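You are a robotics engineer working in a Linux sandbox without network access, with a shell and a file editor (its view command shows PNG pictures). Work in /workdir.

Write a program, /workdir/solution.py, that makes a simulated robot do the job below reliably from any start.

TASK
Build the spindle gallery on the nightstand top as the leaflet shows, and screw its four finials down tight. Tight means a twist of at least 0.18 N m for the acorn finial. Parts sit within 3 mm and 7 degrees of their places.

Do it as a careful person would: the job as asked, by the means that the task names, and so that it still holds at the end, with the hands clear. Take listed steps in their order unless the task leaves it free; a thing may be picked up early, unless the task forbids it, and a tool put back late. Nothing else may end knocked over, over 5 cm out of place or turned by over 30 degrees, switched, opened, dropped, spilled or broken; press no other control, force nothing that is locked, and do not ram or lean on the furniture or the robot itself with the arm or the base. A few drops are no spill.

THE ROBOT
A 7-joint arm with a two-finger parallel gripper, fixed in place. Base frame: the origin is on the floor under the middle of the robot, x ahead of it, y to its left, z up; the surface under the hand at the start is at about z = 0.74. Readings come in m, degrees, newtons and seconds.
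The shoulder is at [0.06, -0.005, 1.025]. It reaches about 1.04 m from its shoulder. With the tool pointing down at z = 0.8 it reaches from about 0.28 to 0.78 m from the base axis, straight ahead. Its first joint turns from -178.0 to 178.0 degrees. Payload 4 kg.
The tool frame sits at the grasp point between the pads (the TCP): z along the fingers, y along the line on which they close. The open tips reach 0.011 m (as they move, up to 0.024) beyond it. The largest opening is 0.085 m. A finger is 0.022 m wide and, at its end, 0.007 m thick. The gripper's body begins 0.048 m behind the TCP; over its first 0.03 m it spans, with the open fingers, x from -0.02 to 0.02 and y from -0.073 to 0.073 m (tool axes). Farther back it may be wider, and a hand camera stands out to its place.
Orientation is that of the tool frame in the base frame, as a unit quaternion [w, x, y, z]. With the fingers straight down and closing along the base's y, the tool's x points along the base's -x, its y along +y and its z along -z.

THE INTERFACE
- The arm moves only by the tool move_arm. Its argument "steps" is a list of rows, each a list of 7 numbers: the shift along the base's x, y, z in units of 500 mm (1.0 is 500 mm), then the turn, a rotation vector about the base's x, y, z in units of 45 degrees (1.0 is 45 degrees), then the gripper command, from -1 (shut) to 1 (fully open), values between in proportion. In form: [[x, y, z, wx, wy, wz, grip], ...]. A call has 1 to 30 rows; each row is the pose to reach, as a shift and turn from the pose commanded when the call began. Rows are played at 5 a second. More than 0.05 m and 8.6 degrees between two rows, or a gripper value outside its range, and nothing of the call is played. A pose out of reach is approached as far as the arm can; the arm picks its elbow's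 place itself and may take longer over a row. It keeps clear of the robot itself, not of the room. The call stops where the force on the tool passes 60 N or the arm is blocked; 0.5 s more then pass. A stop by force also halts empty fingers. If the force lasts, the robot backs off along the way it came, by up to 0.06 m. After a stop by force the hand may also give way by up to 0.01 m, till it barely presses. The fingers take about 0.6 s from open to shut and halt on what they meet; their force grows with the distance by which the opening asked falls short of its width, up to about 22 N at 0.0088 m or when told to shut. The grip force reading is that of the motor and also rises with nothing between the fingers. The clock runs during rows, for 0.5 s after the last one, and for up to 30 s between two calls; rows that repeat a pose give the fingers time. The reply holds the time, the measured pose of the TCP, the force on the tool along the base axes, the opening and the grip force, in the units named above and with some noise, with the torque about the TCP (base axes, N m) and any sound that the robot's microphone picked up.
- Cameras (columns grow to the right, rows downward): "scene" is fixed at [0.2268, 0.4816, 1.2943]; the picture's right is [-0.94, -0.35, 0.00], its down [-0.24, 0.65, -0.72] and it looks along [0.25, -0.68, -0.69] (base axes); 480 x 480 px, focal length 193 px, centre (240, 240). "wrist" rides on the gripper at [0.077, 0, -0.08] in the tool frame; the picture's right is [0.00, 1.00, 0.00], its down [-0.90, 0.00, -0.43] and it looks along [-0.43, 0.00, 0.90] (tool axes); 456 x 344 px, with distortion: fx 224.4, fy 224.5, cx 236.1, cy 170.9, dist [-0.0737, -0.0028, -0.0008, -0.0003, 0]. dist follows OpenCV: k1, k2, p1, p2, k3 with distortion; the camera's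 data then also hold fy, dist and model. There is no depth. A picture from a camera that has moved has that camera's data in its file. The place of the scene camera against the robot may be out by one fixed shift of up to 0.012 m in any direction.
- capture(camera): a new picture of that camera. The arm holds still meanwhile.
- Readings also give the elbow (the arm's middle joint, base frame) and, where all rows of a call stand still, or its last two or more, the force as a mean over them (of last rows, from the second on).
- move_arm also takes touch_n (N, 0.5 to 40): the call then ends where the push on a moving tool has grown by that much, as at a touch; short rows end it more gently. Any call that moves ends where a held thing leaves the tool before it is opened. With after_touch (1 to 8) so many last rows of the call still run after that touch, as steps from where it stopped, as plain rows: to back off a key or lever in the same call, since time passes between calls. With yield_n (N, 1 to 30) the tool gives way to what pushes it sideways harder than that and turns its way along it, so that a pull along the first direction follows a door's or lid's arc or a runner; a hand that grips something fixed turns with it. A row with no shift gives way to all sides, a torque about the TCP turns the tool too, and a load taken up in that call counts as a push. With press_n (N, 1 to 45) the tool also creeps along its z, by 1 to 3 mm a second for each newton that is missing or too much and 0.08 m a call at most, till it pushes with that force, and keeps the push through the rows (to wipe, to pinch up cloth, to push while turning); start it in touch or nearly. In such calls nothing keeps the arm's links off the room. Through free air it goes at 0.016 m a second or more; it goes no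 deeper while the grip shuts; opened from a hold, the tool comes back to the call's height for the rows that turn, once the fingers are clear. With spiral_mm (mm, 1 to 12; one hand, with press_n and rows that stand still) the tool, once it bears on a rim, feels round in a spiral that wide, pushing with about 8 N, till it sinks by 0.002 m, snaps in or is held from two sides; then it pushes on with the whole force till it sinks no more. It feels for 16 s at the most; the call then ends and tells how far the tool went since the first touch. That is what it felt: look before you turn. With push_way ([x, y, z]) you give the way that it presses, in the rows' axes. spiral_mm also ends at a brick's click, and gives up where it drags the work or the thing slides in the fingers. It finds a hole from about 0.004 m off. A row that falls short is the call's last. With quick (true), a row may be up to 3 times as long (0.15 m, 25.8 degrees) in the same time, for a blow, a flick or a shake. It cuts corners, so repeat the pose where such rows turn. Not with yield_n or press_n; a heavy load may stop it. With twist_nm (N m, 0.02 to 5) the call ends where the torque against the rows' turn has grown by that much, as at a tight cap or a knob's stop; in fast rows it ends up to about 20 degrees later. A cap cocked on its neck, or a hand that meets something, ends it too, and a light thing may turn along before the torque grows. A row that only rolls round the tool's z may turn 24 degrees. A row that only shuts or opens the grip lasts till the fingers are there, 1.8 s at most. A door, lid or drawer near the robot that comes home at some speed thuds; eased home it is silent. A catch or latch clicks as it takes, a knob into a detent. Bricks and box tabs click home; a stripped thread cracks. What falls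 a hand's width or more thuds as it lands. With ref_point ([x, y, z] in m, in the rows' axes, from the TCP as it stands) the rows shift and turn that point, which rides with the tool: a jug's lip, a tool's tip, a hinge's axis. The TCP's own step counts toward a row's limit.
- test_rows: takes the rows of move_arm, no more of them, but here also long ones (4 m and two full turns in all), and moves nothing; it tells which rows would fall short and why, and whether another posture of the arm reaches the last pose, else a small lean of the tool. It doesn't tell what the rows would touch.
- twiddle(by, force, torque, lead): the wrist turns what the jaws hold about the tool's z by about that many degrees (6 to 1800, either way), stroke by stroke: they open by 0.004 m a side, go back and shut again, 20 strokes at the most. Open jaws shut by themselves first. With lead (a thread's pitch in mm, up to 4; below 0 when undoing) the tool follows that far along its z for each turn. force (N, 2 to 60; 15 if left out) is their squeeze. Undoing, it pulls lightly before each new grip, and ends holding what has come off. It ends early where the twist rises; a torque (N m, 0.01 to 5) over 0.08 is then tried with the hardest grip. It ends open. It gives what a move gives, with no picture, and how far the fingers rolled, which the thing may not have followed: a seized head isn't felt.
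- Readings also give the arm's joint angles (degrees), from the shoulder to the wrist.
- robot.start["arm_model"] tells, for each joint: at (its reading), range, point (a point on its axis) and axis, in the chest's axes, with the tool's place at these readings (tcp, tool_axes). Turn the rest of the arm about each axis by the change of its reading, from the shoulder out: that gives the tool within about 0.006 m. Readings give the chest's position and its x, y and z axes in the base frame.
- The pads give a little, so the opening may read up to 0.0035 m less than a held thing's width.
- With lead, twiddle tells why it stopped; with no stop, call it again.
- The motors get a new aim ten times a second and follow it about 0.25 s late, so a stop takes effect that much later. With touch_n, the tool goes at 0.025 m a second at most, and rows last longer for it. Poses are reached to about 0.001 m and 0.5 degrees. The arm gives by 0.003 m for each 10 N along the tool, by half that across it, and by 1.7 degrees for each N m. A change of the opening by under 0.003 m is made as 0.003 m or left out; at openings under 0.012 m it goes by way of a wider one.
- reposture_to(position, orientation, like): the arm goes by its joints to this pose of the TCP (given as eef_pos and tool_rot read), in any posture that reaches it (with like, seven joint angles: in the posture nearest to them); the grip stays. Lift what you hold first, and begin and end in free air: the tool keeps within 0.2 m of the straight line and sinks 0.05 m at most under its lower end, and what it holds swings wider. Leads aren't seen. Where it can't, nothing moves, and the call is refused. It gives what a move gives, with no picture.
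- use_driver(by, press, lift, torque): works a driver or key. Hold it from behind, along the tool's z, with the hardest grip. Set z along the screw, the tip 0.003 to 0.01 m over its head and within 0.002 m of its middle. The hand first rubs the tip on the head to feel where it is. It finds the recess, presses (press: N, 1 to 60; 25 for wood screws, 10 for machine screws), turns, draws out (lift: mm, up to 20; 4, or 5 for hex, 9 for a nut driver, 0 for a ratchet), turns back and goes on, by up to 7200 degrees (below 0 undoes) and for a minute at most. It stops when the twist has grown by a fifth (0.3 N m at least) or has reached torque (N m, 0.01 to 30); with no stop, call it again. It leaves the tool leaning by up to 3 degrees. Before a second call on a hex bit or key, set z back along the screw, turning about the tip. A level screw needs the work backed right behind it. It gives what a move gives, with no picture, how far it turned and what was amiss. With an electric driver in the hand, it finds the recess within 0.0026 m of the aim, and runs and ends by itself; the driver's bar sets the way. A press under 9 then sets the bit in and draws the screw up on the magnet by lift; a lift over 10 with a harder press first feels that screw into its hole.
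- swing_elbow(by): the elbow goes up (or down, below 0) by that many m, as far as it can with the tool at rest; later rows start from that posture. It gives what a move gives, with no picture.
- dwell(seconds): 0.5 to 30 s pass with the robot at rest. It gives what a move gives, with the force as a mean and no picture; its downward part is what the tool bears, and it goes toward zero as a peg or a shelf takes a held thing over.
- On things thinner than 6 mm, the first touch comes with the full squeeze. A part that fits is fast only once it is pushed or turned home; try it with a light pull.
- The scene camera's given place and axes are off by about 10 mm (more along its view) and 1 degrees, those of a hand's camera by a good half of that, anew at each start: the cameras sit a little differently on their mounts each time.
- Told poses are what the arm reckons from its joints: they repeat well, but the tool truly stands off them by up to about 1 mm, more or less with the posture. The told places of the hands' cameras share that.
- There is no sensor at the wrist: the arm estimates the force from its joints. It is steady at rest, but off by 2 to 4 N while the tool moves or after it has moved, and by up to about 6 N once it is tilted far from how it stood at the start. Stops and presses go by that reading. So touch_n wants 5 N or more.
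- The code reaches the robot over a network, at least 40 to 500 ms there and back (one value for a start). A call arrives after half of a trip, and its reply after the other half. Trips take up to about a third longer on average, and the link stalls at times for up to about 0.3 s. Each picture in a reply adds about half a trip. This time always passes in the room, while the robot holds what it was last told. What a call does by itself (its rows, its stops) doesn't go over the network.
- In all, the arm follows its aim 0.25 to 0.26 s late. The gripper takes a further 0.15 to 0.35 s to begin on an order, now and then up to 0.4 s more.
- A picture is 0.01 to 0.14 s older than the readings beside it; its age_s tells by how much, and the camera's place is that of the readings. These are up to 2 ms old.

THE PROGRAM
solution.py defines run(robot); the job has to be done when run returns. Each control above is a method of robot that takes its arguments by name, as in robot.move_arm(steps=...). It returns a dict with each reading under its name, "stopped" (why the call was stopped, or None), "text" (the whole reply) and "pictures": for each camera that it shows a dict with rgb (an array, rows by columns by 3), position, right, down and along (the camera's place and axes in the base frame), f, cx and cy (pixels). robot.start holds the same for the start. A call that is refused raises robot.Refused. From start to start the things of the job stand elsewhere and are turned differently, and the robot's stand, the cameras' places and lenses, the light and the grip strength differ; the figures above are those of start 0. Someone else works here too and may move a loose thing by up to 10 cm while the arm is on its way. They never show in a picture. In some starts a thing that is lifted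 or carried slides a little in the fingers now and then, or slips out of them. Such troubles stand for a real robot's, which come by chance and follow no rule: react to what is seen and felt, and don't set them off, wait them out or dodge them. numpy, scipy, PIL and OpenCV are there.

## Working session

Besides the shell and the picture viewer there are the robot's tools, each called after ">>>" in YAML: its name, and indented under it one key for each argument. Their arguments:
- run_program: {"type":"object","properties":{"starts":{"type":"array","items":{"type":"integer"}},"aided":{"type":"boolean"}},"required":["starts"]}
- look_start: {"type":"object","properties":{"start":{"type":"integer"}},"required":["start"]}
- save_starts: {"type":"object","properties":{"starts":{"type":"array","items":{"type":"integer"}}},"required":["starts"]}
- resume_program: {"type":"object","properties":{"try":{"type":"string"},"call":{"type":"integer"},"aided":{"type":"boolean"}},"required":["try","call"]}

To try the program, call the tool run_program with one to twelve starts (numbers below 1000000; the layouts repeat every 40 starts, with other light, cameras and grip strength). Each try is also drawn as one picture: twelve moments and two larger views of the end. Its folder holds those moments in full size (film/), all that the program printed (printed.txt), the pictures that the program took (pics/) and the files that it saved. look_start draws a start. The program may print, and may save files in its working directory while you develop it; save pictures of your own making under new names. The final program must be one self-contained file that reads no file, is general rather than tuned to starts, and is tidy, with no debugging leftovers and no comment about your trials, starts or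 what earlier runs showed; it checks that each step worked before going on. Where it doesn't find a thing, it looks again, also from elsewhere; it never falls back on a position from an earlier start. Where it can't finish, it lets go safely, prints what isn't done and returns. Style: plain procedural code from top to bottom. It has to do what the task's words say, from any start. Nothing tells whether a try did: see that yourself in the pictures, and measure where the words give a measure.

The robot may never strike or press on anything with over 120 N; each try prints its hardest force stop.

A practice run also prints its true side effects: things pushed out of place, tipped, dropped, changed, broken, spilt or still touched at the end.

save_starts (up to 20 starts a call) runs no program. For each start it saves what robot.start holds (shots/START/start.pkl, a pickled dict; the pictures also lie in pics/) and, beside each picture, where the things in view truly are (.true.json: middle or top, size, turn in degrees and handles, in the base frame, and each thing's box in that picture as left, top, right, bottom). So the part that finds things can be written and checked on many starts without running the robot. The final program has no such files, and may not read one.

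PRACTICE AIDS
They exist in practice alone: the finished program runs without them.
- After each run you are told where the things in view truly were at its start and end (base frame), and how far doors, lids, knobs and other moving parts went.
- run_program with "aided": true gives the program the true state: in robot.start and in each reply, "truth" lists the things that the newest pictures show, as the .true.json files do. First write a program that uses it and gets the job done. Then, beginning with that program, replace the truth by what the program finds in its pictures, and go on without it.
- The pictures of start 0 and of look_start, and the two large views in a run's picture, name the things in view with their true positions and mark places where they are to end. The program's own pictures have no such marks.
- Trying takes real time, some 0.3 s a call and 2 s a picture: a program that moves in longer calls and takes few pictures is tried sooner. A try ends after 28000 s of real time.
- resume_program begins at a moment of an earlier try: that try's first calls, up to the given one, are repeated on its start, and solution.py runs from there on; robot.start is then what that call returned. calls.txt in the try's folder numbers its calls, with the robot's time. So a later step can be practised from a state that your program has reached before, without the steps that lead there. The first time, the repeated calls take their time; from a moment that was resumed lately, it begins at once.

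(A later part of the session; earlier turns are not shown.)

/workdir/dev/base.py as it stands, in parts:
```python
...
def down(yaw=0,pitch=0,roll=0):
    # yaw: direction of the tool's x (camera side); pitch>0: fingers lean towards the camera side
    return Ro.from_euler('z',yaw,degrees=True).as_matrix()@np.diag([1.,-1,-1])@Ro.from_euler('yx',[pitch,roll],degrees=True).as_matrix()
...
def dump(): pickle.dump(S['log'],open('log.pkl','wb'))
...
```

```bash
cd /workdir && ls runs/011_start0 runs/011_start0/pics | head -30; cat runs/011_start0/pics/$(ls runs/011_start0/pics | grep json | tail -1); head -20 runs/011_start0/calls.txt | cut -c1-200; ls runs/011_start0/film; cat runs/006_start0/printed.txt | cut -c1-220 | head -70
```

```text
runs/011_start0:
calls.txt
film
film.png
log.pkl
pics
printed.txt
solution.py

runs/011_start0/pics:
556_wrist.json
556_wrist.png
562_wrist.json
562_wrist.png
576_wrist.json
576_wrist.png
581_wrist.json
581_wrist.png
583_wrist.json
583_wrist.png
586_wrist.json
586_wrist.png
589_wrist.json
589_wrist.png
592_wrist.json
592_wrist.png
595_wrist.json
595_wrist.png
599_wrist.json
599_wrist.png
{"position": [0.3295, -0.03, 0.9902], "right": [-0.1718, 0.9851, 0.0044], "down": [0.8869, 0.1528, 0.436], "along": [0.4288, 0.0788, -0.8999], "f": 224.4, "cx": 236.1, "cy": 170.9, "fy": 224.5, "dist": [-0.0737, -0.0028, -0.0008, -0.0003, 0], "model": "radial", "age_s": 0.043}1 9.9 s reposture_to
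2 10.8 s move_arm
3 12.4 s move_arm
4 13.6 s move_arm
5 13.8 s capture
6 15.0 s move_arm
7 15.9 s move_arm
8 17.4 s move_arm
9 18.9 s move_arm
10 21.0 s move_arm
11 21.9 s move_arm
12 22.8 s move_arm
13 23.7 s move_arm
14 24.6 s move_arm
15 25.5 s move_arm
16 26.4 s move_arm
17 30.1 s move_arm
18 33.9 s move_arm
19 36.8 s move_arm
20 38.2 s move_arm
00_550s.png
01_579s.png
02_642s.png
03_677s.png
04_767s.png
05_840s.png
06_990s.png
07_1050s.png
08_1110s.png
09_1225s.png
10_1458s.png
11_1461s.png
z-1
[ 0.  0. -1.] [-0.5  0.1 -0.1] [-0.34  0.11 -0.11] [14.0, 30.4, 4.0, 83.8, -1.9, 65.9, -10.0] [-0.9, 0.7, -0.2]
[ 0.  0. -1.] [-0.5  0.2 -0.2] [-0.34  0.11 -0.11] [14.0, 30.5, 3.9, 84.0, -1.9, 65.7, -10.0] [-1.0, 0.9, 0.1]
[ 0.  0. -1.] [-0.4  0.3  0.8] [-0.34  0.11 -0.11] [14.0, 30.5, 3.9, 84.0, -1.9, 65.7, -10.0] [-0.9, 0.9, 0.2]
[ 0.  0. -1.] [-0.4  0.3  0.3] [-0.34  0.11 -0.11] [14.0, 30.6, 3.9, 84.1, -1.9, 65.6, -10.0] [-0.9, 1.1, -0.1]
[ 0.  0. -1.] [-0.4  0.4 -0.1] [-0.34  0.11 -0.11] [14.0, 30.7, 3.9, 84.2, -1.9, 65.3, -9.9] [-0.7, 1.0, -0.2]
[ 0.  0. -1.] [-0.3  0.2  0.1] [-0.34  0.11 -0.11] [14.0, 30.8, 3.9, 84.3, -1.9, 65.2, -9.9] [-0.7, 0.8, -0.3]
[ 0.  0. -1.] [ 0.   0.2 -0.1] [-0.34  0.11 -0.11] [14.0, 30.8, 3.9, 84.4, -1.9, 65.0, -9.9] [-0.9, 0.6, -0.3]
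[ 0.  0. -1.] [-0.4  0.1 -0.3] [-0.34  0.11 -0.11] [14.0, 30.9, 3.9, 84.5, -2.0, 64.8, -9.9] [-0.7, 0.6, -0.4]
[ 0.  0. -1.] [-0.2  0.4 -0.4] [-0.34  0.   -0.11] [14.0, 30.9, 3.9, 84.6, -2.0, 64.6, -9.9] [-1.0, 0.6, -0.1]
[ 0.  0. -1.] [-0.1  0.4  0.2] [-0.23  0.   -0.11] [14.0, 30.9, 3.9, 84.7, -2.0, 64.5, -9.9] [-1.2, 0.7, -0.3]
[ 0.  0. -1.] [-0.3  0.   0.6] [-0.34  0.11 -0.11] [14.0, 31.0, 3.9, 84.7, -2.0, 64.5, -9.9] [-0.9, 1.0, -0.3]
[ 0.  0. -1.] [0.  0.4 0.4] [-0.34  0.11 -0.11] [14.0, 31.1, 3.9, 84.8, -2.0, 64.3, -9.9] [-0.9, 1.0, -0.1]
z-.3
[ 0.   0.  -0.3] [-0.2  0.3 -0.4] [-0.34  0.11 -0.11] [14.0, 31.2, 3.9, 84.9, -2.0, 64.1, -9.9] [-1.0, 0.9, 0.1]
[ 0.   0.  -0.3] [-0.1  0.3 -0.1] [-0.34  0.11 -0.11] [14.0, 31.2, 3.9, 84.9, -2.0, 64.1, -9.9] [-0.9, 0.8, 0.1]
[ 0.   0.  -0.3] [-0.1  0.3  0.2] [-0.34  0.11 -0.11] [14.0, 31.1, 3.9, 84.9, -2.0, 64.1, -9.9] [-0.9, 0.9, 0.2]
[ 0.   0.  -0.3] [-0.1  0.3  0.5] [-0.34  0.11 -0.11] [14.0, 31.2, 3.9, 84.9, -2.0, 64.1, -9.9] [-0.9, 0.9, 0.2]
[ 0.   0.  -0.3] [ 0.   0.5 -0.2] [-0.34  0.11 -0.11] [14.0, 31.2, 3.9, 85.0, -2.0, 64.0, -9.9] [-1.1, 1.2, 0.3]
[ 0.   0.  -0.3] [0.1 0.5 0.1] [-0.34  0.11 -0.11] [14.0, 31.2, 3.9, 85.0, -2.0, 64.0, -9.9] [-1.1, 1.2, 0.3]
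[ 0.   0.  -0.3] [0.1 0.5 0.4] [-0.34  0.11 -0.11] [14.0, 31.2, 3.9, 85.0, -2.0, 64.0, -9.9] [-1.1, 1.2, 0.3]
[ 0.   0.  -0.3] [-0.4  0.2 -0.2] [-0.34  0.11 -0.11] [14.0, 31.3, 3.9, 85.1, -2.0, 63.8, -9.9] [-0.7, 0.9, 0.5]
[ 0.   0.  -0.3] [-0.3  0.2  0.1] [-0.34  0.11 -0.11] [14.0, 31.3, 3.9, 85.1, -2.0, 63.8, -9.9] [-0.7, 0.9, 0.5]
[ 0.   0.  -0.3] [-0.3  0.2  0.5] [-0.34  0.11 -0.11] [14.0, 31.3, 3.9, 85.1, -2.0, 63.8, -9.9] [-0.7, 0.9, 0.5]
[ 0.   0.  -0.3] [-0.3  0.3 -0.2] [-0.34  0.11 -0.11] [14.0, 31.3, 3.9, 85.2, -2.0, 63.7, -9.9] [-0.7, 1.0, 0.4]
[ 0.   0.  -0.3] [-0.3  0.3 -0. ] [-0.34  0.11 -0.11] [14.0, 31.3, 3.9, 85.2, -2.0, 63.7, -9.9] [-0.6, 1.1, 0.4]
y.2
[0.  0.2 0. ] [-0.3  0.1  0.1] [-0.34  0.11 -0.11] [14.0, 31.3, 3.9, 85.2, -2.0, 63.7, -9.9] [-0.6, 1.1, 0.4]
[0.  0.2 0. ] [-0.3 -0.1  0.1] [-0.34  0.11 -0.11] [14.0, 31.3, 3.9, 85.2, -2.0, 63.7, -9.9] [-0.7, 1.0, 0.4]
[0.  0.2 0. ] [-0.3 -0.3  0.1] [-0.34  0.11 -0.11] [14.0, 31.3, 3.9, 85.2, -2.0, 63.7, -9.9] [-0.6, 1.1, 0.5]
[0.  0.2 0. ] [-0.3 -0.5  0.1] [-0.34  0.11 -0.11] [14.0, 31.3, 3.9, 85.2, -2.0, 63.7, -9.9] [-0.6, 1.1, 0.4]
[0.  0.2 0. ] [-0.4  0.4 -0. ] [-0.34  0.11 -0.11] [14.1, 31.3, 3.9, 85.2, -2.0, 63.7, -10.0] [-0.5, 0.9, 0.6]
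[0.  0.2 0. ] [-0.4 -0.   0.1] [-0.34  0.11 -0.11] [14.1, 31.3, 3.9, 85.2, -2.0, 63.7, -10.0] [-0.4, 0.8, 0.6]
[0.  0.2 0. ] [-0.4 -0.2  0.1] [-0.34  0.11 -0.11] [14.1, 31.3, 3.9, 85.2, -2.0, 63.7, -10.0] [-0.5, 0.8, 0.6]
[0.  0.2 0. ] [-0.4 -0.4  0.1] [-0.34  0.11 -0.11] [14.1, 31.3, 3.9, 85.2, -2.0, 63.7, -10.0] [-0.4, 0.9, 0.6]
[0.  0.2 0. ] [ 0.5 -0.  -0.1] [-0.34  0.11 -0.11] [14.1, 31.4, 3.9, 85.0, -2.0, 63.8, -10.1] [-1.5, 0.7, 0.6]
[0.  0.2 0. ] [ 0.5 -0.2 -0.1] [-0.34  0.11 -0.11] [14.1, 31.4, 3.9, 85.0, -2.0, 63.8, -10.1] [-1.6, 0.8, 0.7]
[0.  0.2 0. ] [ 0.   0.6 -0. ] [-0.34  0.11 -0.11] [14.2, 31.4, 3.9, 85.0, -2.0, 63.8, -10.2] [-1.2, 0.7, 1.1]
[0.  0.2 0. ] [0.  0.2 0.1] [-0.34  0.11 -0.11] [14.2, 31.4, 3.9, 85.0, -2.0, 63.8, -10.2] [-1.3, 0.6, 1.2]
[0.  0.2 0. ] [ 0. -0. -0.] [-0.34  0.11 -0.11] [14.2, 31.4, 3.9, 85.0, -2.0, 63.8, -10.2] [-1.3, 0.6, 1.1]
[0.  0.2 0. ] [ 0.  -0.1 -0. ] [-0.34  0.11 -0.11] [14.2, 31.4, 3.9, 85.0, -2.0, 63.8, -10.2] [-1.3, 0.6, 1.1]
x.2
[0.2 0.  0. ] [-0.2 -0.1 -0. ] [-0.34  0.11 -0.11] [14.2, 31.4, 3.9, 85.0, -2.0, 63.8, -10.2] [-1.3, 0.6, 1.2]
[0.2 0.  0. ] [-0.4 -0.2 -0. ] [-0.34  0.11 -0.11] [14.2, 31.4, 3.9, 85.0, -2.0, 63.8, -10.2] [-1.3, 0.6, 1.2]
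[0.2 0.  0. ] [-0.6 -0.2 -0. ] [-0.34  0.11 -0.11] [14.2, 31.4, 3.9, 85.0, -2.0, 63.8, -10.2] [-1.3, 0.7, 1.2]
[0.2 0.  0. ] [ 0.3  0.1 -0. ] [-0.34  0.11 -0.11] [14.2, 31.5, 3.9, 84.8, -2.0, 63.9, -10.2] [-1.7, 0.7, 1.5]
[0.2 0.  0. ] [0.1 0.1 0.1] [-0.34  0.11 -0.11] [14.2, 31.5, 3.9, 84.8, -2.0, 63.9, -10.2] [-1.7, 0.6, 1.4]
[0.2 0.  0. ] [-0.1  0.1  0.1] [-0.34  0.11 -0.11] [14.2, 31.5, 3.9, 84.8, -2.0, 63.9, -10.2] [-1.7, 0.7, 1.4]
[0.2 0.  0. ] [-0.3  0.1  0.1] [-0.34  0.11 -0.11] [14.2, 31.5, 3.9, 84.8, -2.0, 63.9, -10.2] [-1.7, 0.7, 1.4]
[0.2 0.  0. ] [-0.5  0.1  0.1] [-0.34  0.11 -0.11] [14.2, 31.5, 3.9, 84.8, -2.0, 63.9, -10.2] [-1.8, 0.6, 1.5]
[0.2 0.  0. ] [ 0.1  0.4 -0.1] [-0.34  0.11 -0.11] [14.3, 31.7, 3.9, 84.6, -2.0, 64.0, -10.2] [-1.8, 0.6, 0.8]
[0.2 0.  0. ] [-0.1  0.4 -0. ] [-0.34  0.11 -0.11] [14.3, 31.7, 3.9, 84.6, -2.0, 64.0, -10.2] [-1.8, 0.5, 0.9]
[0.2 0.  0. ] [-0.3  0.4 -0. ] [-0.34  0.11 -0.11] [14.3, 31.7, 3.9, 84.6, -2.0, 64.0, -10.2] [-1.7, 0.6, 0.8]
[0.2 0.  0. ] [-0.5  0.4 -0. ] [-0.34  0.11 -0.11] [14.3, 31.7, 3.9, 84.6, -2.0, 64.0, -10.2] [-1.8, 0.6, 0.8]
[0.2 0.  0. ] [-0.7  0.4 -0. ] [-0.34  0.11 -0.11] [14.3, 31.7, 3.9, 84.6, -2.0, 64.0, -10.2] [-1.7, 0.6, 0.8]
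[0.2 0.  0. ] [ 0.6 -0.3 -0.1] [-0.34  0.11 -0.11] [14.1, 31.8, 3.9, 84.3, -2.0, 64.1, -10.1] [-1.8, 0.9, 1.3]
rep
[ 0.  0. 10.] [ 0.3 -0.1  0.2] [-0.34  0.   -0.11] [14.2, 31.1, 3.9, 83.4, -1.9, 65.6, -10.2] [-1.8, 0.7, -0.5]
[  0.   0. -10.] [-0.1 -0.3 -0.1] [-0.34  0.11 -0.11] [14.1, 31.7, 3.8, 84.5, -2.0, 64.0, -10.1] [-1.2, 0.8, -0.4]
[ 0.  0. 10.] [-0.2 -0.3  0.1] [-0.34  0.   -0.11] [14.1, 31.1, 3.9, 83.6, -1.9, 65.5, -10.2] [-0.6, -1.5, -1.8]
[  0.   0. -10.] [ 0.1 -0.4 -0.2] [-0.34  0.11 -0.11] [14.1, 31.8, 3.8, 84.4, -2.0, 64.1, -10.1] [-0.6, -0.7, -0.1]
[ 0.  0. 10.] [-0.1 -0.1  0.4] [-0.34  0.   -0.11] [14.1, 31.1, 3.8, 83.5, -1.9, 65.5, -10.2] [-2.2, -1.0, -2.1]
[  0.   0. -10.] [-0.1 -0.4 -0.1] [-0.34  0.11 -0.11] [14.1, 31.8, 3.8, 84.4, -2.0, 64.1, -10.1] [-1.9, -0.2, 0.7]
[ 0.  0. 10.] [-0.6 -0.4  0.4] [-0.34  0.   -0.11] [14.1, 31.1, 3.8, 83.6, -1.9, 65.6, -10.2] [-0.9, -0.7, -1.0]
[  0.   0. -10.] [ 0.  -0.4  0.2] [-0.34  0.11 -0.11] [14.1, 31.7, 3.8, 84.4, -1.9, 64.1, -10.2] [-1.3, 0.2, 0.0]
[ 0.  0. 10.] [-0.5 -0.4  0.4] [-0.34  0.   -0.11] [14.1, 31.1, 3.8, 83.5, -1.9, 65.6, -10.2] [-0.3, -0.7, -2.1]
[  0.   0. -10.] [ 0.  -0.3 -0. ] [-0.34  0.11 -0.11] [14.1, 31.8, 3.7, 84.4, -1.9, 64.0, -10.2] [-0.4, 0.7, -0.7]
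rep slow hold
[ 0.  0. 10.] [-0.2 -0.4  0.2] [-0.34  0.11 -0.11] [14.1, 31.1, 3.8, 83.5, -1.9, 65.6, -10.2] [-0.9, 1.3, -2.3]
[  0.   0. -10.] [ 0.1 -0.2 -0. ] [-0.34  0.11 -0.11] [14.1, 31.8, 3.7, 84.4, -1.9, 64.0, -10.2] [-0.9, 1.2, -1.1]
```

View /workdir/runs/011_start0/film.png

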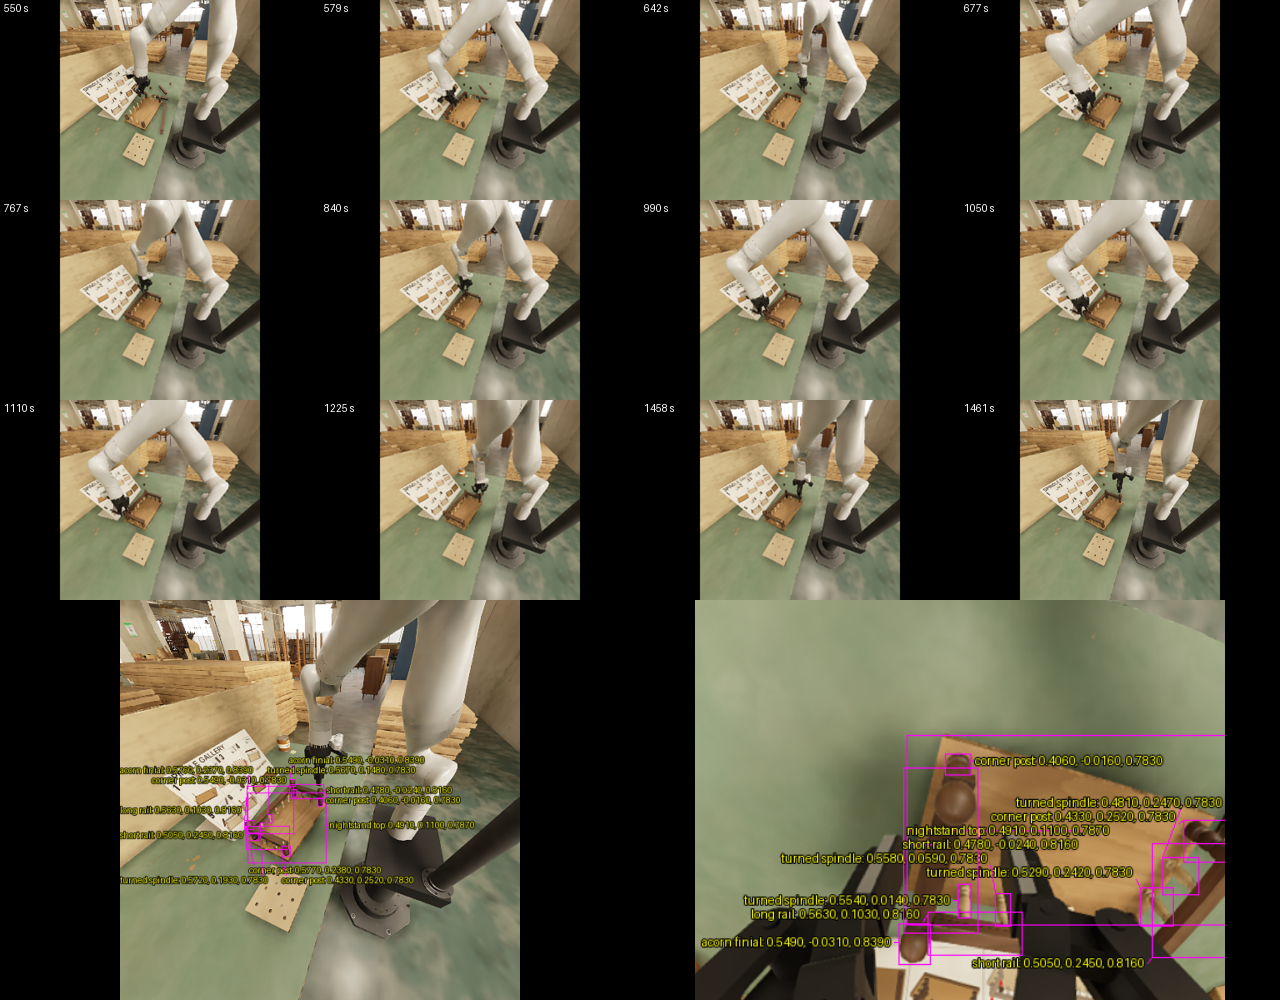

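```bash
mkdir -p /workdir/src && cd /workdir && cat > dev/motion0.py <<'E'
import math
from types import SimpleNamespace
import cv2
import numpy as np
from scipy.optimize import least_squares
from scipy.spatial.transform import Rotation

S = SimpleNamespace()
FULL_OPEN = 0.085

def wrap(a):
    return (a + 180.0) % 360.0 - 180.0

def heading(v):
    return math.degrees(math.atan2(v[1], v[0]))

def unit(a):
    return np.array([math.cos(math.radians(a)), math.sin(math.radians(a))])

def orientation(yaw, pitch=0.0, roll=0.0):
    return Rotation.from_euler("ZYX", [yaw, -pitch, 180.0 + roll], degrees=True).as_matrix()

def angles(rot):
    yaw, pitch, roll = Rotation.from_matrix(rot).as_euler("ZYX", degrees=True)
    return yaw, -pitch, wrap(roll - 180.0)

def note(reply):
    S.reply = reply
    w, x, y, z = reply["tool_rot"]
    S.rot = Rotation.from_quat([x, y, z, w]).as_matrix()
    S.pos = np.array(reply["eef_pos"]) + S.bias
    return reply

def setup(robot):
    S.robot = robot
    S.bias = np.zeros(3)
    note(robot.start)
    S.aim, S.aim_rot, S.width = S.pos, S.rot, FULL_OPEN
    model = robot.start["arm_model"]
    joints = np.array(model["point"])
    S.shoulder = np.array(robot.start["chest position"]) + [joints[0, 0], joints[0, 1], joints[1, 2]]
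    S.upper = np.linalg.norm(joints[3] - joints[1])
    S.fore = np.linalg.norm(joints[5] - joints[3])
    S.hand = np.linalg.norm(np.array(model["tcp"]) - joints[5])
    S.reach = S.upper + S.fore - 0.008

def azimuth(p):
    return heading(np.asarray(p)[:2] - S.shoulder[:2])

def radius(p):
    return np.linalg.norm(np.asarray(p)[:2] - S.shoulder[:2])

def reachable(p, rot, spin=165.0):
    wrist = p - S.hand * rot[:, 2] - S.shoulder
    span = np.linalg.norm(wrist)
    if not 0.262 < span < S.reach:
        return False
    out = np.r_[unit(heading(wrist)), 0.0]
    rise = math.asin(wrist[2] / span) + math.acos((S.upper ** 2 + span ** 2 - S.fore ** 2) / (2 * S.upper * span))
    forearm = (wrist - S.upper * (out * math.cos(rise) + [0, 0, math.sin(rise)])) / S.fore
    hinge = np.cross(forearm, rot[:, 2])
    if hinge @ [-out[1], out[0], 0] < 0.17 or forearm @ rot[:, 2] < -0.37:
        return False
    return abs(heading([rot[:, 0] @ np.cross(rot[:, 2], hinge), rot[:, 0] @ hinge])) <= spin

def play(poses, **options):
    grip = float(np.clip(2 * S.width / FULL_OPEN - 1, -1, 1))
    while poses:
        count = 1
        while count < min(30, len(poses)) and np.trace(poses[count][1] @ S.aim_rot.T) > -0.3:
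            count += 1
        batch, poses = poses[:count], poses[count:]
        rows = [[*((p - S.aim) / 0.5), *(Rotation.from_matrix(rot @ S.aim_rot.T).as_rotvec(degrees=True) / 45), grip]
                for p, rot in batch]
        note(S.robot.move_arm(steps=np.array(rows).tolist(), **options))
        S.aim, S.aim_rot = batch[-1]
        if S.reply["stopped"] or np.linalg.norm(S.pos - S.aim) > 0.004:
            S.aim, S.aim_rot = S.pos, S.rot
            return False
        S.aim = S.aim + 0.3 * (S.pos - S.aim)
        S.aim_rot = Rotation.from_rotvec(0.3 * Rotation.from_matrix(S.rot @ S.aim_rot.T).as_rotvec()).as_matrix() @ S.aim_rot
    return True

def polar(p, rot, spin=0.0):
    yaw, pitch, roll = angles(rot)
    return np.array([radius(p), azimuth(p), p[2], spin + wrap(yaw - azimuth(p) - spin), pitch, roll])

def pose_of(key):
    rot = orientation(key[1] + key[3], key[4], key[5])
    p = np.r_[S.shoulder[:2] + key[0] * unit(key[1]), key[2]]
    return p, rot

def within_reach(p, rot):
    wrist = p - S.hand * rot[:, 2] - S.shoulder
    excess = np.linalg.norm(wrist[:2]) - math.sqrt(S.reach ** 2 - wrist[2] ** 2)
    return p - max(excess, 0.0) * np.r_[unit(heading(wrist)), 0.0], rot

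def travel(p, rot, height=0.92):
    first = polar(S.aim, S.aim_rot, S.reply["joint angles"][6])
    last = polar(p, rot)
    keys = [first, first.copy(), last.copy(), last]
    keys[1][2] = max(first[2], height)
    keys[2][2] = max(last[2], height)
    poses = []
    for a, b in zip(keys, keys[1:]):
        d = b - a
        shift = math.hypot(d[0], d[2], max(a[0], b[0]) * math.radians(d[1]))
        count = math.ceil(max(shift / 0.04, math.hypot(d[1] + d[3], d[4], d[5]) / 7.0))
        poses += [within_reach(*pose_of(a + d * (i + 1) / count)) for i in range(count)]
    return play(poses)

def view_pose(target, distance, yaw, pitch, above=0.0):
    rot = orientation(yaw, pitch)
    sight = math.radians(25.5 - above)
    return np.asarray(target) - rot @ (distance * np.array([-math.sin(sight), 0, math.cos(sight)]) + [0.077, 0, -0.08]), rot
E
cat > dev/collect.py <<'E'

import pickle, time
LOG=[]
def snap(name,cam='wrist'):
    r=S.robot.capture(camera=cam)
    LOG.append((name,r['pictures'][cam],{k:v for k,v in S.reply.items() if k not in('pictures','truth')},r.get('truth')))
    for t in r.get('truth') or []: TR[(t['name'],tuple(t['centre']))]=t
TR={}
def goto(name,p,R,h=0.92):
    ok=reachable(p,R,180)
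    if not ok: print(name,'unreachable',p.round(3)); return
    r=travel(p,R,h); print(name,r,((S.pos-p)*1000).round(1),Rotation.from_matrix(S.rot@R.T).as_rotvec(degrees=True).round(1),S.reply['joint angles'],S.reply['clock'],S.reply['stopped'])
    snap(name)
def run(robot):
    setup(robot)
    for t in robot.start['truth']: TR[(t['name'],tuple(t['centre']))]=t
    for c in ('scene','wrist'): LOG.append(('start_'+c,robot.start['pictures'][c],{k:v for k,v in robot.start.items() if k not in('pictures','truth')},robot.start['truth']))
    b=[t for t in TR.values() if t['name']=='nightstand top'][0]; c=np.r_[b['centre'][:2],0.758]; az=azimuth(c)
    S.width=0.085
    for da in (25,0,-25,-50,-75):
        goto('outer',*pose_of([0.52,az+da,1.07,0,32,0]),1.07)
    for da in (-70,-35,0,35):
        goto('inner',*pose_of([0.36,az+da,1.05,0,12,0]),1.05)
    for y,p,d in((0,25,0.26),(-75,0,0.24),(-150,0,0.24),(0,0,0.24),(75,0,0.24),(150,0,0.24),(40,30,0.2)):
        goto('cal',*view_pose(c,d,az+y,p,10))
    pickle.dump(LOG,open('log.pkl','wb'))
    T=lambda n:[t for t in TR.values() if t['name']==n]
    sp=np.mean([t['centre'] for t in T('turned spindle')],axis=0)
    goto('rack',*view_pose([*sp[:2],0.758],0.2,azimuth(sp),25,10))
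    for n in('corner post','acorn finial'):
        t=min(T(n),key=lambda t:abs(radius(t['centre'])-0.45)); p=np.array(t['centre'])
        goto(n,np.r_[p[:2]-0.04*unit(azimuth(p)),0.85],orientation(azimuth(p)))
    for t in T('short rail'):
        p=np.array(t['centre'])
        for s in(90,-90):
            if abs(wrap(t['yaw']+s-azimuth(p)))<150 and radius(p)<0.62: goto('side',*view_pose(p,0.2,t['yaw']+s,-12,5))
    travel(*pose_of([0.4,az,1.05,0,0,0]))
    pickle.dump(LOG,open('log.pkl','wb'))
    pickle.dump(list(TR.values()),open('truth.pkl','wb'))
E
cat dev/motion0.py dev/collect.py > solution.py; python3 -c "
import sys; sys.path.insert(0,'dev')
from motion0 import *
import base
print(np.abs(orientation(30,20)-base.down(30,20)).max(), angles(orientation(30,20,5)))
"
```

```text
1.249000902703301e-16 (np.float64(29.999999999999993), np.float64(20.000000000000004), np.float64(5.0))
```

>>> run_program:
  starts: [1,5,10,25]
  aided: true

```text
start 1: the program crashed; ended at 65 s after 37 calls; force stops 0; side effects: none; picture: runs/014_start1/film.png
truly, at the start (base frame, m): nightstand top middle [0.302, 0.55, 0.787], turned -40.0 degrees; corner post middle [0.456, 0.224, 0.765], turned -20.0 degrees; corner post middle [0.35, 0.26, 0.765], turned 54.0 degrees; corner post middle [0.486, 0.289, 0.765], turned 31.0 degrees; corner post middle [0.592, 0.184, 0.765], turned -163.0 degrees; turned spindle middle [0.018, 0.682, 0.783], turned -45.0 degrees; turned spindle middle [0.049, 0.651, 0.783], turned -45.0 degrees; turned spindle middle [0.081, 0.619, 0.783], turned -45.0 degrees; turned spindle middle [0.049, 0.714, 0.783], turned -45.0 degrees; turned spindle middle [0.081, 0.682, 0.783], turned -45.0 degrees; turned spindle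 middle [0.113, 0.651, 0.783], turned -45.0 degrees; turned spindle middle [0.081, 0.746, 0.783], turned -45.0 degrees; turned spindle middle [0.113, 0.714, 0.783], turned -45.0 degrees; turned spindle middle [0.145, 0.682, 0.783], turned -45.0 degrees; long rail middle [0.233, 0.407, 0.748], turned -41.0 degrees; short rail middle [0.561, 0.413, 0.748], turned -155.0 degrees
truly, at the end (base frame, m): nightstand top middle [0.302, 0.55, 0.787], turned -40.0 degrees; corner post middle [0.456, 0.224, 0.765], turned -20.0 degrees; corner post middle [0.35, 0.26, 0.765], turned 54.0 degrees; corner post middle [0.486, 0.289, 0.765], turned 31.0 degrees; corner post middle [0.592, 0.184, 0.765], turned -163.0 degrees; turned spindle middle [0.018, 0.682, 0.783], turned -45.0 degrees; turned spindle middle [0.049, 0.651, 0.783], turned -45.0 degrees; turned spindle middle [0.081, 0.619, 0.783], turned -45.0 degrees; turned spindle middle [0.049, 0.714, 0.783], turned -45.0 degrees; turned spindle middle [0.081, 0.682, 0.783], turned -45.0 degrees; turned spindle middle [0.113, 0.651, 0.783], turned -45.0 degrees; turned spindle middle [0.081, 0.746, 0.783], turned -45.0 degrees; turned spindle middle [0.113, 0.714, 0.783], turned -45.0 degrees; turned spindle middle [0.145, 0.682, 0.783], turned -45.0 degrees; long rail middle [0.233, 0.407, 0.748], turned -41.0 degrees; short rail middle [0.561, 0.413, 0.748], turned -155.0 degrees
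outer True [0.2 0.2 0.3] [ 0.   0.  -0.2] [102.5, 8.2, 13.3, 102.1, -4.1, 38.0, 3.6] 3.6 None
outer True [-0.  -0.4 -0.4] [-0.1  0.2  0. ] [83.8, 8.2, 20.8, 102.4, -7.0, 38.1, 6.5] 6.0 None
outer True [-0.  -0.1  0.4] [0.1 0.2 0.1] [69.5, 8.6, 33.4, 102.7, -11.1, 38.5, 10.3] 8.7 None
outer True [-0.6 -0.   0.1] [ 0.  -0.3  0. ] [53.8, 9.3, 44.3, 103.3, -14.4, 38.5, 13.3] 11.2 None
outer True [-0.6  0.1 -0.1] [ 0.1  0.1 -0. ] [36.2, 10.6, 53.8, 103.3, -18.5, 39.6, 17.0] 13.8 None
inner True [-0.3 -0.2  0.1] [-0.2 -0.4 -0.2] [50.8, -3.7, 52.2, 109.5, 4.2, 60.4, -3.8] 16.0 None
inner True [-0.2  1.3  0. ] [-0.3  0.  -0. ] [64.1, -1.6, 32.1, 108.5, 1.3, 61.0, -1.1] 18.5 None
inner True [-0.1  0.3 -0.6] [-0.2  0.1  0.2] [78.5, -0.8, 12.4, 108.0, 0.1, 60.9, 0.4] 21.1 None
inner True [ 0.6 -0.6 -0.1] [ 0.2  0.2 -0. ] [92.8, -0.6, -8.0, 107.8, -0.3, 60.6, 0.6] 23.9 None
cal True [ 0.4 -0.2 -0.5] [-0.1 -0.1 -0. ] [70.4, 23.4, 5.8, 111.4, -6.9, 20.5, 6.6] 27.4 None
cal True [0.4 0.1 0.1] [-0.1 -0.1 -0.1] [80.9, 47.2, 29.4, 63.9, -21.9, 74.0, -62.4] 31.5 None
cal True [ 0.1 -0.3 -0.1] [ 0.  -0.2  0.2] [85.7, 52.1, 45.1, 60.4, -34.5, 79.4, -130.5] 35.4 None
cal True [-0.3 -0.   0.3] [-0.  -0.2 -0.2] [72.8, 44.2, 13.5, 66.4, -9.8, 70.5, 6.2] 42.2 None
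cal True [ 0.7 -0.2  0.1] [-0.1 -0.1 -0. ] [63.0, 45.7, -4.0, 63.0, 3.1, 71.5, 74.4] 46.1 None
cal True [-0.6 -0.2  0.1] [-0.1 -0.  -0. ] [56.8, 49.4, -20.7, 58.5, 16.2, 74.6, 141.2] 50.0 None
cal True [ 0.1  0.5 -0.2] [0.2 0.  0.2] [33.7, 39.4, -19.5, 104.1, -32.1, 25.5, 86.7] 55.2 None
rack True [-0.4  0.2 -0. ] [-0.2  0.1  0. ] [94.4, 38.6, 9.9, 96.9, -18.0, 20.9, 15.7] 59.0 None
corner post True [ 0.7 -0.9  0.1] [ 0.1  0.  -0.2] [52.0, 31.4, 32.6, 109.7, -23.3, 45.5, 22.8] 64.5 None
Traceback (most recent call last):
  File "solution.py", line 146, in run
    t=min(T(n),key=lambda t:abs(radius(t['centre'])-0.45)); p=np.array(t['centre'])
ValueError: min() iterable argument is empty

start 5: the program crashed; ended at 61 s after 37 calls; force stops 0; side effects: none; picture: runs/014_start5/film.png
truly, at the start (base frame, m): nightstand top middle [0.429, 0.506, 0.787], turned -40.0 degrees; corner post middle [0.467, 0.244, 0.765], turned 173.0 degrees; corner post middle [0.873, 0.336, 0.765], turned 161.0 degrees; corner post middle [0.674, 0.421, 0.765], turned 134.0 degrees; corner post middle [0.616, 0.177, 0.765], turned 109.0 degrees; turned spindle middle [0.123, 0.647, 0.783], turned -45.0 degrees; turned spindle middle [0.155, 0.615, 0.783], turned -45.0 degrees; turned spindle middle [0.187, 0.583, 0.783], turned -45.0 degrees; turned spindle middle [0.155, 0.679, 0.783], turned -45.0 degrees; turned spindle middle [0.187, 0.647, 0.783], turned -45.0 degrees; turned spindle middle [0.219, 0.615, 0.783], turned -45.0 degrees; turned spindle middle [0.187, 0.711, 0.783], turned -45.0 degrees; turned spindle middle [0.219, 0.679, 0.783], turned -45.0 degrees; turned spindle middle [0.251, 0.647, 0.783], turned -45.0 degrees; long rail middle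 [0.32, 0.403, 0.748], turned 132.0 degrees; short rail middle [0.58, 0.355, 0.748], turned 41.0 degrees
truly, at the end (base frame, m): nightstand top middle [0.429, 0.506, 0.787], turned -40.0 degrees; corner post middle [0.467, 0.244, 0.765], turned 173.0 degrees; corner post middle [0.873, 0.336, 0.765], turned 161.0 degrees; corner post middle [0.674, 0.421, 0.765], turned 134.0 degrees; corner post middle [0.616, 0.177, 0.765], turned 109.0 degrees; turned spindle middle [0.123, 0.647, 0.783], turned -45.0 degrees; turned spindle middle [0.155, 0.615, 0.783], turned -45.0 degrees; turned spindle middle [0.187, 0.583, 0.783], turned -45.0 degrees; turned spindle middle [0.155, 0.679, 0.783], turned -45.0 degrees; turned spindle middle [0.187, 0.647, 0.783], turned -45.0 degrees; turned spindle middle [0.219, 0.615, 0.783], turned -45.0 degrees; turned spindle middle [0.187, 0.711, 0.783], turned -45.0 degrees; turned spindle middle [0.219, 0.679, 0.783], turned -45.0 degrees; turned spindle middle [0.251, 0.647, 0.783], turned -45.0 degrees; long rail middle [0.32, 0.403, 0.748], turned 132.0 degrees; short rail middle [0.58, 0.355, 0.748], turned 41.0 degrees
outer True [ 0.4 -0.3  0.1] [-0.1  0.1 -0.1] [61.8, 9.3, -19.6, 101.3, 6.2, 38.2, -5.3] 4.4 None
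outer True [ 0.4 -0.3  0. ] [-0.   0.2  0.2] [44.9, 8.7, -9.8, 101.6, 2.2, 37.9, -1.5] 6.5 None
outer True [ 0.  -0.5  0.2] [ 0.2 -0.1 -0. ] [29.0, 8.2, 0.6, 102.1, -0.9, 37.5, 1.0] 8.7 None
outer True [-0.3  0.2 -0.1] [0.2 0.2 0.4] [12.9, 8.2, 11.0, 102.1, -4.2, 38.1, 4.3] 10.8 None
outer True [ 0.1  0.9 -0.3] [-0.1 -0.1  0.1] [-2.5, 8.2, 21.6, 102.7, -6.4, 37.7, 6.0] 13.8 None
inner True [-0.1 -0.3 -0.7] [-0.3 -0.   0. ] [2.3, -1.3, 18.3, 108.5, 0.8, 60.6, -0.5] 16.5 None
inner True [0.  0.5 0. ] [-0.2  0.1 -0.2] [19.0, -0.6, 0.0, 107.8, 0.3, 60.9, -0.3] 18.9 None
inner True [-0.7 -0.4 -0.4] [ 0.  -0.3 -0.1] [35.7, -0.4, -18.0, 107.7, 0.0, 60.5, 0.1] 21.1 None
inner True [ 0.3 -0.5 -0.1] [0.1 0.  0. ] [52.4, 0.2, -35.9, 107.1, 0.0, 60.7, 0.6] 23.7 None
cal True [ 0.3 -0.4  0.2] [ 0.1  0.2 -0.1] [45.7, 26.8, -10.9, 106.0, 12.8, 23.1, -11.5] 27.1 None
cal True [ 0.3 -0.  -0.2] [-0.1  0.1  0.1] [58.3, 49.5, 8.4, 55.4, -6.6, 75.7, -72.1] 30.9 None
cal True [0.  0.3 0.3] [-0.1 -0.1 -0.1] [63.4, 52.6, 23.9, 51.0, -19.0, 79.5, -141.0] 34.4 None
cal True [-0.3  0.2  0. ] [-0.2  0.2  0. ] [50.2, 48.5, -8.5, 57.9, 6.7, 74.3, -3.8] 40.7 None
cal True [-0.2 -0.1 -0.2] [ 0.2 -0.2  0.1] [42.8, 51.5, -24.6, 55.3, 19.7, 76.5, 65.6] 44.2 None
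cal True [-0.7 -0.5  0.4] [-0.1 -0.2  0.1] [40.0, 56.4, -38.4, 49.9, 31.8, 81.8, 135.3] 47.7 None
cal True [-0.   0.3 -0.2] [ 0.2 -0.   0. ] [14.6, 44.7, -33.0, 99.0, -6.4, 24.5, 63.5] 52.6 None
rack True [0.3 0.3 0.3] [0.1 0.3 0.1] [77.1, 36.4, -2.1, 101.5, 2.6, 17.2, -1.9] 56.0 None
corner post True [ 0.5 -0.5  0.1] [0.2 0.1 0.2] [38.6, 31.0, 11.5, 105.5, -8.7, 44.3, 8.7] 60.3 None
Traceback (most recent call last):
  File "solution.py", line 146, in run
    t=min(T(n),key=lambda t:abs(radius(t['centre'])-0.45)); p=np.array(t['centre'])
ValueError: min() iterable argument is empty

start 10: the program crashed; ended at 60 s after 35 calls; force stops 0; side effects: none; picture: runs/014_start10/film.png
truly, at the start (base frame, m): nightstand top middle [0.484, 0.146, 0.787], turned -91.0 degrees; corner post middle [0.449, -0.039, 0.765], turned 164.0 degrees; corner post middle [0.321, 0.099, 0.765], turned -43.0 degrees; corner post middle [0.603, -0.165, 0.765], turned 18.0 degrees; corner post middle [0.389, -0.046, 0.765], turned -141.0 degrees; turned spindle middle [0.395, 0.47, 0.783], turned -90.0 degrees; turned spindle middle [0.395, 0.425, 0.783], turned -90.0 degrees; turned spindle middle [0.395, 0.38, 0.783], turned -90.0 degrees; turned spindle middle [0.44, 0.47, 0.783], turned -90.0 degrees; turned spindle middle [0.44, 0.425, 0.783], turned -90.0 degrees; turned spindle middle [0.44, 0.38, 0.783], turned -90.0 degrees; turned spindle middle [0.485, 0.47, 0.783], turned -90.0 degrees; turned spindle middle [0.485, 0.425, 0.783], turned -90.0 degrees; turned spindle middle [0.485, 0.38, 0.783], turned -90.0 degrees; long rail middle [0.362, 0.15, 0.748], turned -90.0 degrees; short rail middle [0.511, -0.089, 0.748], turned -180.0 degrees
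truly, at the end (base frame, m): nightstand top middle [0.484, 0.146, 0.787], turned -91.0 degrees; corner post middle [0.449, -0.039, 0.765], turned 164.0 degrees; corner post middle [0.321, 0.099, 0.765], turned -43.0 degrees; corner post middle [0.603, -0.165, 0.765], turned 18.0 degrees; corner post middle [0.389, -0.046, 0.765], turned -141.0 degrees; turned spindle middle [0.395, 0.47, 0.783], turned -90.0 degrees; turned spindle middle [0.395, 0.425, 0.783], turned -90.0 degrees; turned spindle middle [0.395, 0.38, 0.783], turned -90.0 degrees; turned spindle middle [0.44, 0.47, 0.783], turned -90.0 degrees; turned spindle middle [0.44, 0.425, 0.783], turned -90.0 degrees; turned spindle middle [0.44, 0.38, 0.783], turned -90.0 degrees; turned spindle middle [0.485, 0.47, 0.783], turned -90.0 degrees; turned spindle middle [0.485, 0.425, 0.783], turned -90.0 degrees; turned spindle middle [0.485, 0.38, 0.783], turned -90.0 degrees; long rail middle [0.362, 0.15, 0.748], turned -90.0 degrees; short rail middle [0.511, -0.089, 0.748], turned -180.0 degrees
outer True [-0.6  0.7 -0.5] [ 0.  -0.2 -0. ] [31.0, 9.0, -15.2, 101.7, 5.2, 37.6, -4.6] 8.0 None
outer True [-0.1 -0.3  0.2] [0.2 0.1 0.1] [14.6, 8.4, -4.5, 101.8, 0.6, 37.8, -0.2] 10.3 None
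outer True [0.3 0.9 0.4] [ 0.1  0.1 -0.1] [-0.4, 8.3, 6.6, 101.7, -2.0, 38.2, 1.7] 13.2 None
outer True [-0.6 -0.4  0.2] [ 0.1  0.1 -0.1] [-16.0, 8.2, 17.7, 102.2, -5.5, 38.3, 5.0] 15.5 None
outer True [-0.9  0.6 -0.1] [ 0.  -0.1  0. ] [-31.6, 8.3, 28.6, 102.8, -9.0, 38.2, 8.4] 17.7 None
inner True [ 0.1 -0.7  0.5] [0.1 0.1 0. ] [-25.4, -1.3, 25.4, 108.3, 0.8, 61.0, -0.4] 20.4 None
inner True [ 0.  -0.  -0.4] [ 0.  -0.1  0.2] [-8.3, -0.9, 8.0, 108.1, -0.1, 60.7, 0.5] 22.7 None
inner True [ 0.3 -1.1  0.2] [-0.2 -0.1  0.1] [9.0, -0.4, -9.6, 107.5, 0.1, 60.8, 0.4] 25.8 None
inner True [-0.  -0.8  0. ] [-0.1 -0.   0.2] [26.3, 0.0, -27.1, 107.2, -0.1, 60.9, 0.8] 27.9 None
cal True [ 0.5 -0.8 -0.2] [0.3 0.2 0.2] [9.7, 7.5, -9.2, 136.1, 3.3, 11.6, -2.6] 30.4 None
cal True [0.1 0.8 0.1] [-0.4 -0.2 -0.1] [30.2, 26.8, 13.4, 99.1, -6.9, 54.9, -70.3] 35.0 None
cal True [-0.5 -0.  -0.2] [-0.1 -0.   0. ] [40.9, 30.3, 31.8, 96.9, -18.2, 58.1, -133.9] 38.6 None
cal True [ 0.2 -0.  -0.3] [ 0.  -0.2 -0. ] [15.4, 25.7, -4.9, 100.7, 2.7, 53.5, -2.4] 45.1 None
cal True [ 0.1  0.2 -0.1] [-0.1 -0.1 -0. ] [1.5, 28.8, -23.1, 98.1, 13.3, 55.7, 64.4] 48.7 None
cal True [-0.1  0.1  0.3] [-0.1 -0.1 -0.1] [-8.6, 35.1, -42.0, 94.8, 26.3, 60.5, 127.4] 52.2 None
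cal unreachable [0.444 0.08  0.844]
rack unreachable [0.394 0.374 0.85 ]
corner post True [-0.2 -0.2  0.1] [0.  0.1 0.2] [-6.3, 23.0, -0.4, 120.5, 0.3, 36.6, 0.2] 59.4 None
Traceback (most recent call last):
  File "solution.py", line 146, in run
    t=min(T(n),key=lambda t:abs(radius(t['centre'])-0.45)); p=np.array(t['centre'])
ValueError: min() iterable argument is empty

start 25: the program crashed; ended at 59 s after 38 calls; force stops 0; side effects: none; picture: runs/014_start25/film.png
truly, at the start (base frame, m): nightstand top middle [0.556, 0.216, 0.787], turned 95.0 degrees; corner post middle [0.6, -0.318, 0.765], turned -10.0 degrees; corner post middle [0.532, -0.044, 0.765], turned 75.0 degrees; corner post middle [0.57, -0.102, 0.765], turned -85.0 degrees; corner post middle [0.387, -0.049, 0.765], turned 170.0 degrees; turned spindle middle [0.395, 0.52, 0.783], turned -90.0 degrees; turned spindle middle [0.395, 0.475, 0.783], turned -90.0 degrees; turned spindle middle [0.395, 0.43, 0.783], turned -90.0 degrees; turned spindle middle [0.44, 0.52, 0.783], turned -90.0 degrees; turned spindle middle [0.44, 0.475, 0.783], turned -90.0 degrees; turned spindle middle [0.44, 0.43, 0.783], turned -90.0 degrees; turned spindle middle [0.485, 0.52, 0.783], turned -90.0 degrees; turned spindle middle [0.485, 0.475, 0.783], turned -90.0 degrees; turned spindle middle [0.485, 0.43, 0.783], turned -90.0 degrees; long rail middle [0.355, 0.235, 0.748], turned -90.0 degrees; short rail middle [0.481, 0.007, 0.748], turned 8.0 degrees
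truly, at the end (base frame, m): nightstand top middle [0.556, 0.216, 0.787], turned 95.0 degrees; corner post middle [0.532, -0.044, 0.765], turned 75.0 degrees; corner post middle [0.57, -0.102, 0.765], turned -85.0 degrees; corner post middle [0.387, -0.049, 0.765], turned 170.0 degrees; turned spindle middle [0.395, 0.52, 0.783], turned -90.0 degrees; turned spindle middle [0.395, 0.475, 0.783], turned -90.0 degrees; turned spindle middle [0.395, 0.43, 0.783], turned -90.0 degrees; turned spindle middle [0.44, 0.52, 0.783], turned -90.0 degrees; turned spindle middle [0.44, 0.475, 0.783], turned -90.0 degrees; turned spindle middle [0.44, 0.43, 0.783], turned -90.0 degrees; turned spindle middle [0.485, 0.52, 0.783], turned -90.0 degrees; turned spindle middle [0.485, 0.475, 0.783], turned -90.0 degrees; turned spindle middle [0.485, 0.43, 0.783], turned -90.0 degrees; long rail middle [0.355, 0.235, 0.748], turned -90.0 degrees; short rail middle [0.481, 0.007, 0.748], turned 8.0 degrees; short rail middle [0.46, -0.118, 0.748], turned -6.0 degrees
outer True [-0.4  0.4 -0.4] [-0.2  0.2  0.1] [56.2, 8.3, 9.1, 102.0, -3.0, 38.1, 2.9] 5.2 None
outer True [-0.2 -0.7 -0.1] [-0.1  0.1  0.2] [39.3, 8.2, 18.6, 102.4, -5.9, 38.1, 5.7] 7.4 None
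outer True [-0.3 -0.1  0.3] [0.3 0.2 0. ] [25.3, 8.6, 31.7, 102.6, -10.6, 38.6, 9.8] 9.4 None
outer True [ 0.6  0.9 -0.1] [-0.4 -0.1 -0.1] [8.5, 9.0, 40.8, 103.2, -12.3, 38.2, 11.2] 12.1 None
outer True [0.2 0.3 0. ] [-0.1 -0.3  0.2] [-8.4, 10.1, 51.6, 103.5, -18.0, 39.2, 16.8] 14.2 None
inner True [0.5 0.3 0.5] [-0.2  0.2  0. ] [3.4, -2.8, 48.1, 109.0, 3.2, 60.9, -2.8] 15.8 None
inner True [-0.1 -1.1 -0.4] [-0.2  0.  -0.4] [18.5, -1.6, 29.6, 108.7, 1.3, 60.7, -1.2] 18.4 None
inner True [-0.7 -0.1 -0.2] [-0.2  0.1 -0.2] [34.1, -0.9, 10.6, 108.0, 0.3, 61.1, -0.4] 20.5 None
inner True [ 0.7 -0.2 -0.2] [0.3 0.2 0.1] [49.9, -0.5, -7.9, 107.8, -0.5, 60.6, 0.9] 23.3 None
cal True [ 0.3 -0.   0.1] [ 0.  -0.  -0.1] [30.7, 17.1, 9.1, 121.9, -11.0, 16.4, 10.7] 26.0 None
cal True [ 0.  -0.2 -0.9] [-0.1  0.   0.3] [44.4, 40.5, 35.2, 79.9, -23.9, 67.2, -57.6] 29.6 None
cal True [0.5 0.7 0.4] [ 0.2 -0.1 -0. ] [51.3, 47.2, 53.9, 76.8, -38.1, 74.4, -123.1] 32.9 None
cal True [-0.1 -0.6 -0.4] [-0.   0.1 -0.1] [34.0, 36.9, 18.2, 81.6, -12.1, 63.6, 9.7] 38.9 None
cal True [-0.3 -0.3 -0.3] [-0.2 -0.  -0. ] [21.0, 37.6, -1.9, 78.9, 1.4, 63.6, 75.3] 42.2 None
cal True [ 0.3 -0.   0.1] [ 0.1 -0.  -0.2] [11.8, 41.1, -20.2, 74.9, 14.3, 66.3, 140.4] 45.5 None
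cal True [0.6 0.  0.1] [ 0.2 -0.2  0.1] [-12.0, 34.5, -18.2, 115.1, -45.0, 23.1, 102.2] 50.3 None
rack True [-0.1  0.4 -0. ] [ 0.1  0.2 -0.1] [57.1, 31.7, 8.3, 111.7, -21.6, 12.7, 20.2] 53.8 None
corner post True [0.2 0.7 0.1] [-0.  -0.2  0.1] [17.6, 33.5, 33.6, 106.3, -24.6, 47.3, 23.3] 58.8 None
Traceback (most recent call last):
  File "solution.py", line 146, in run
    t=min(T(n),key=lambda t:abs(radius(t['centre'])-0.45)); p=np.array(t['centre'])
ValueError: min() iterable argument is empty
```

```bash
cd /workdir && python3 - <<'E'
s=open('dev/collect.py').read()
s=s.replace("for n in('corner post','acorn finial'):\n        t=min","for n in('corner post','acorn finial'):\n        if not T(n): continue\n        t=min")
s=s.replace("print(name,r,","(r or print)and 0 and print(name,r,").replace("print(name,'unreachable',p.round(3)); ","")
s=s.replace("goto('rack',*view_pose([*sp[:2],0.758],0.2,azimuth(sp),25,10))","goto('rack',*view_pose([*sp[:2],0.758],0.22,azimuth(sp),10,10))")
open('dev/collect.py','w').write(s)
E
cat dev/motion0.py dev/collect.py > solution.py
```

```text
(no output)
```

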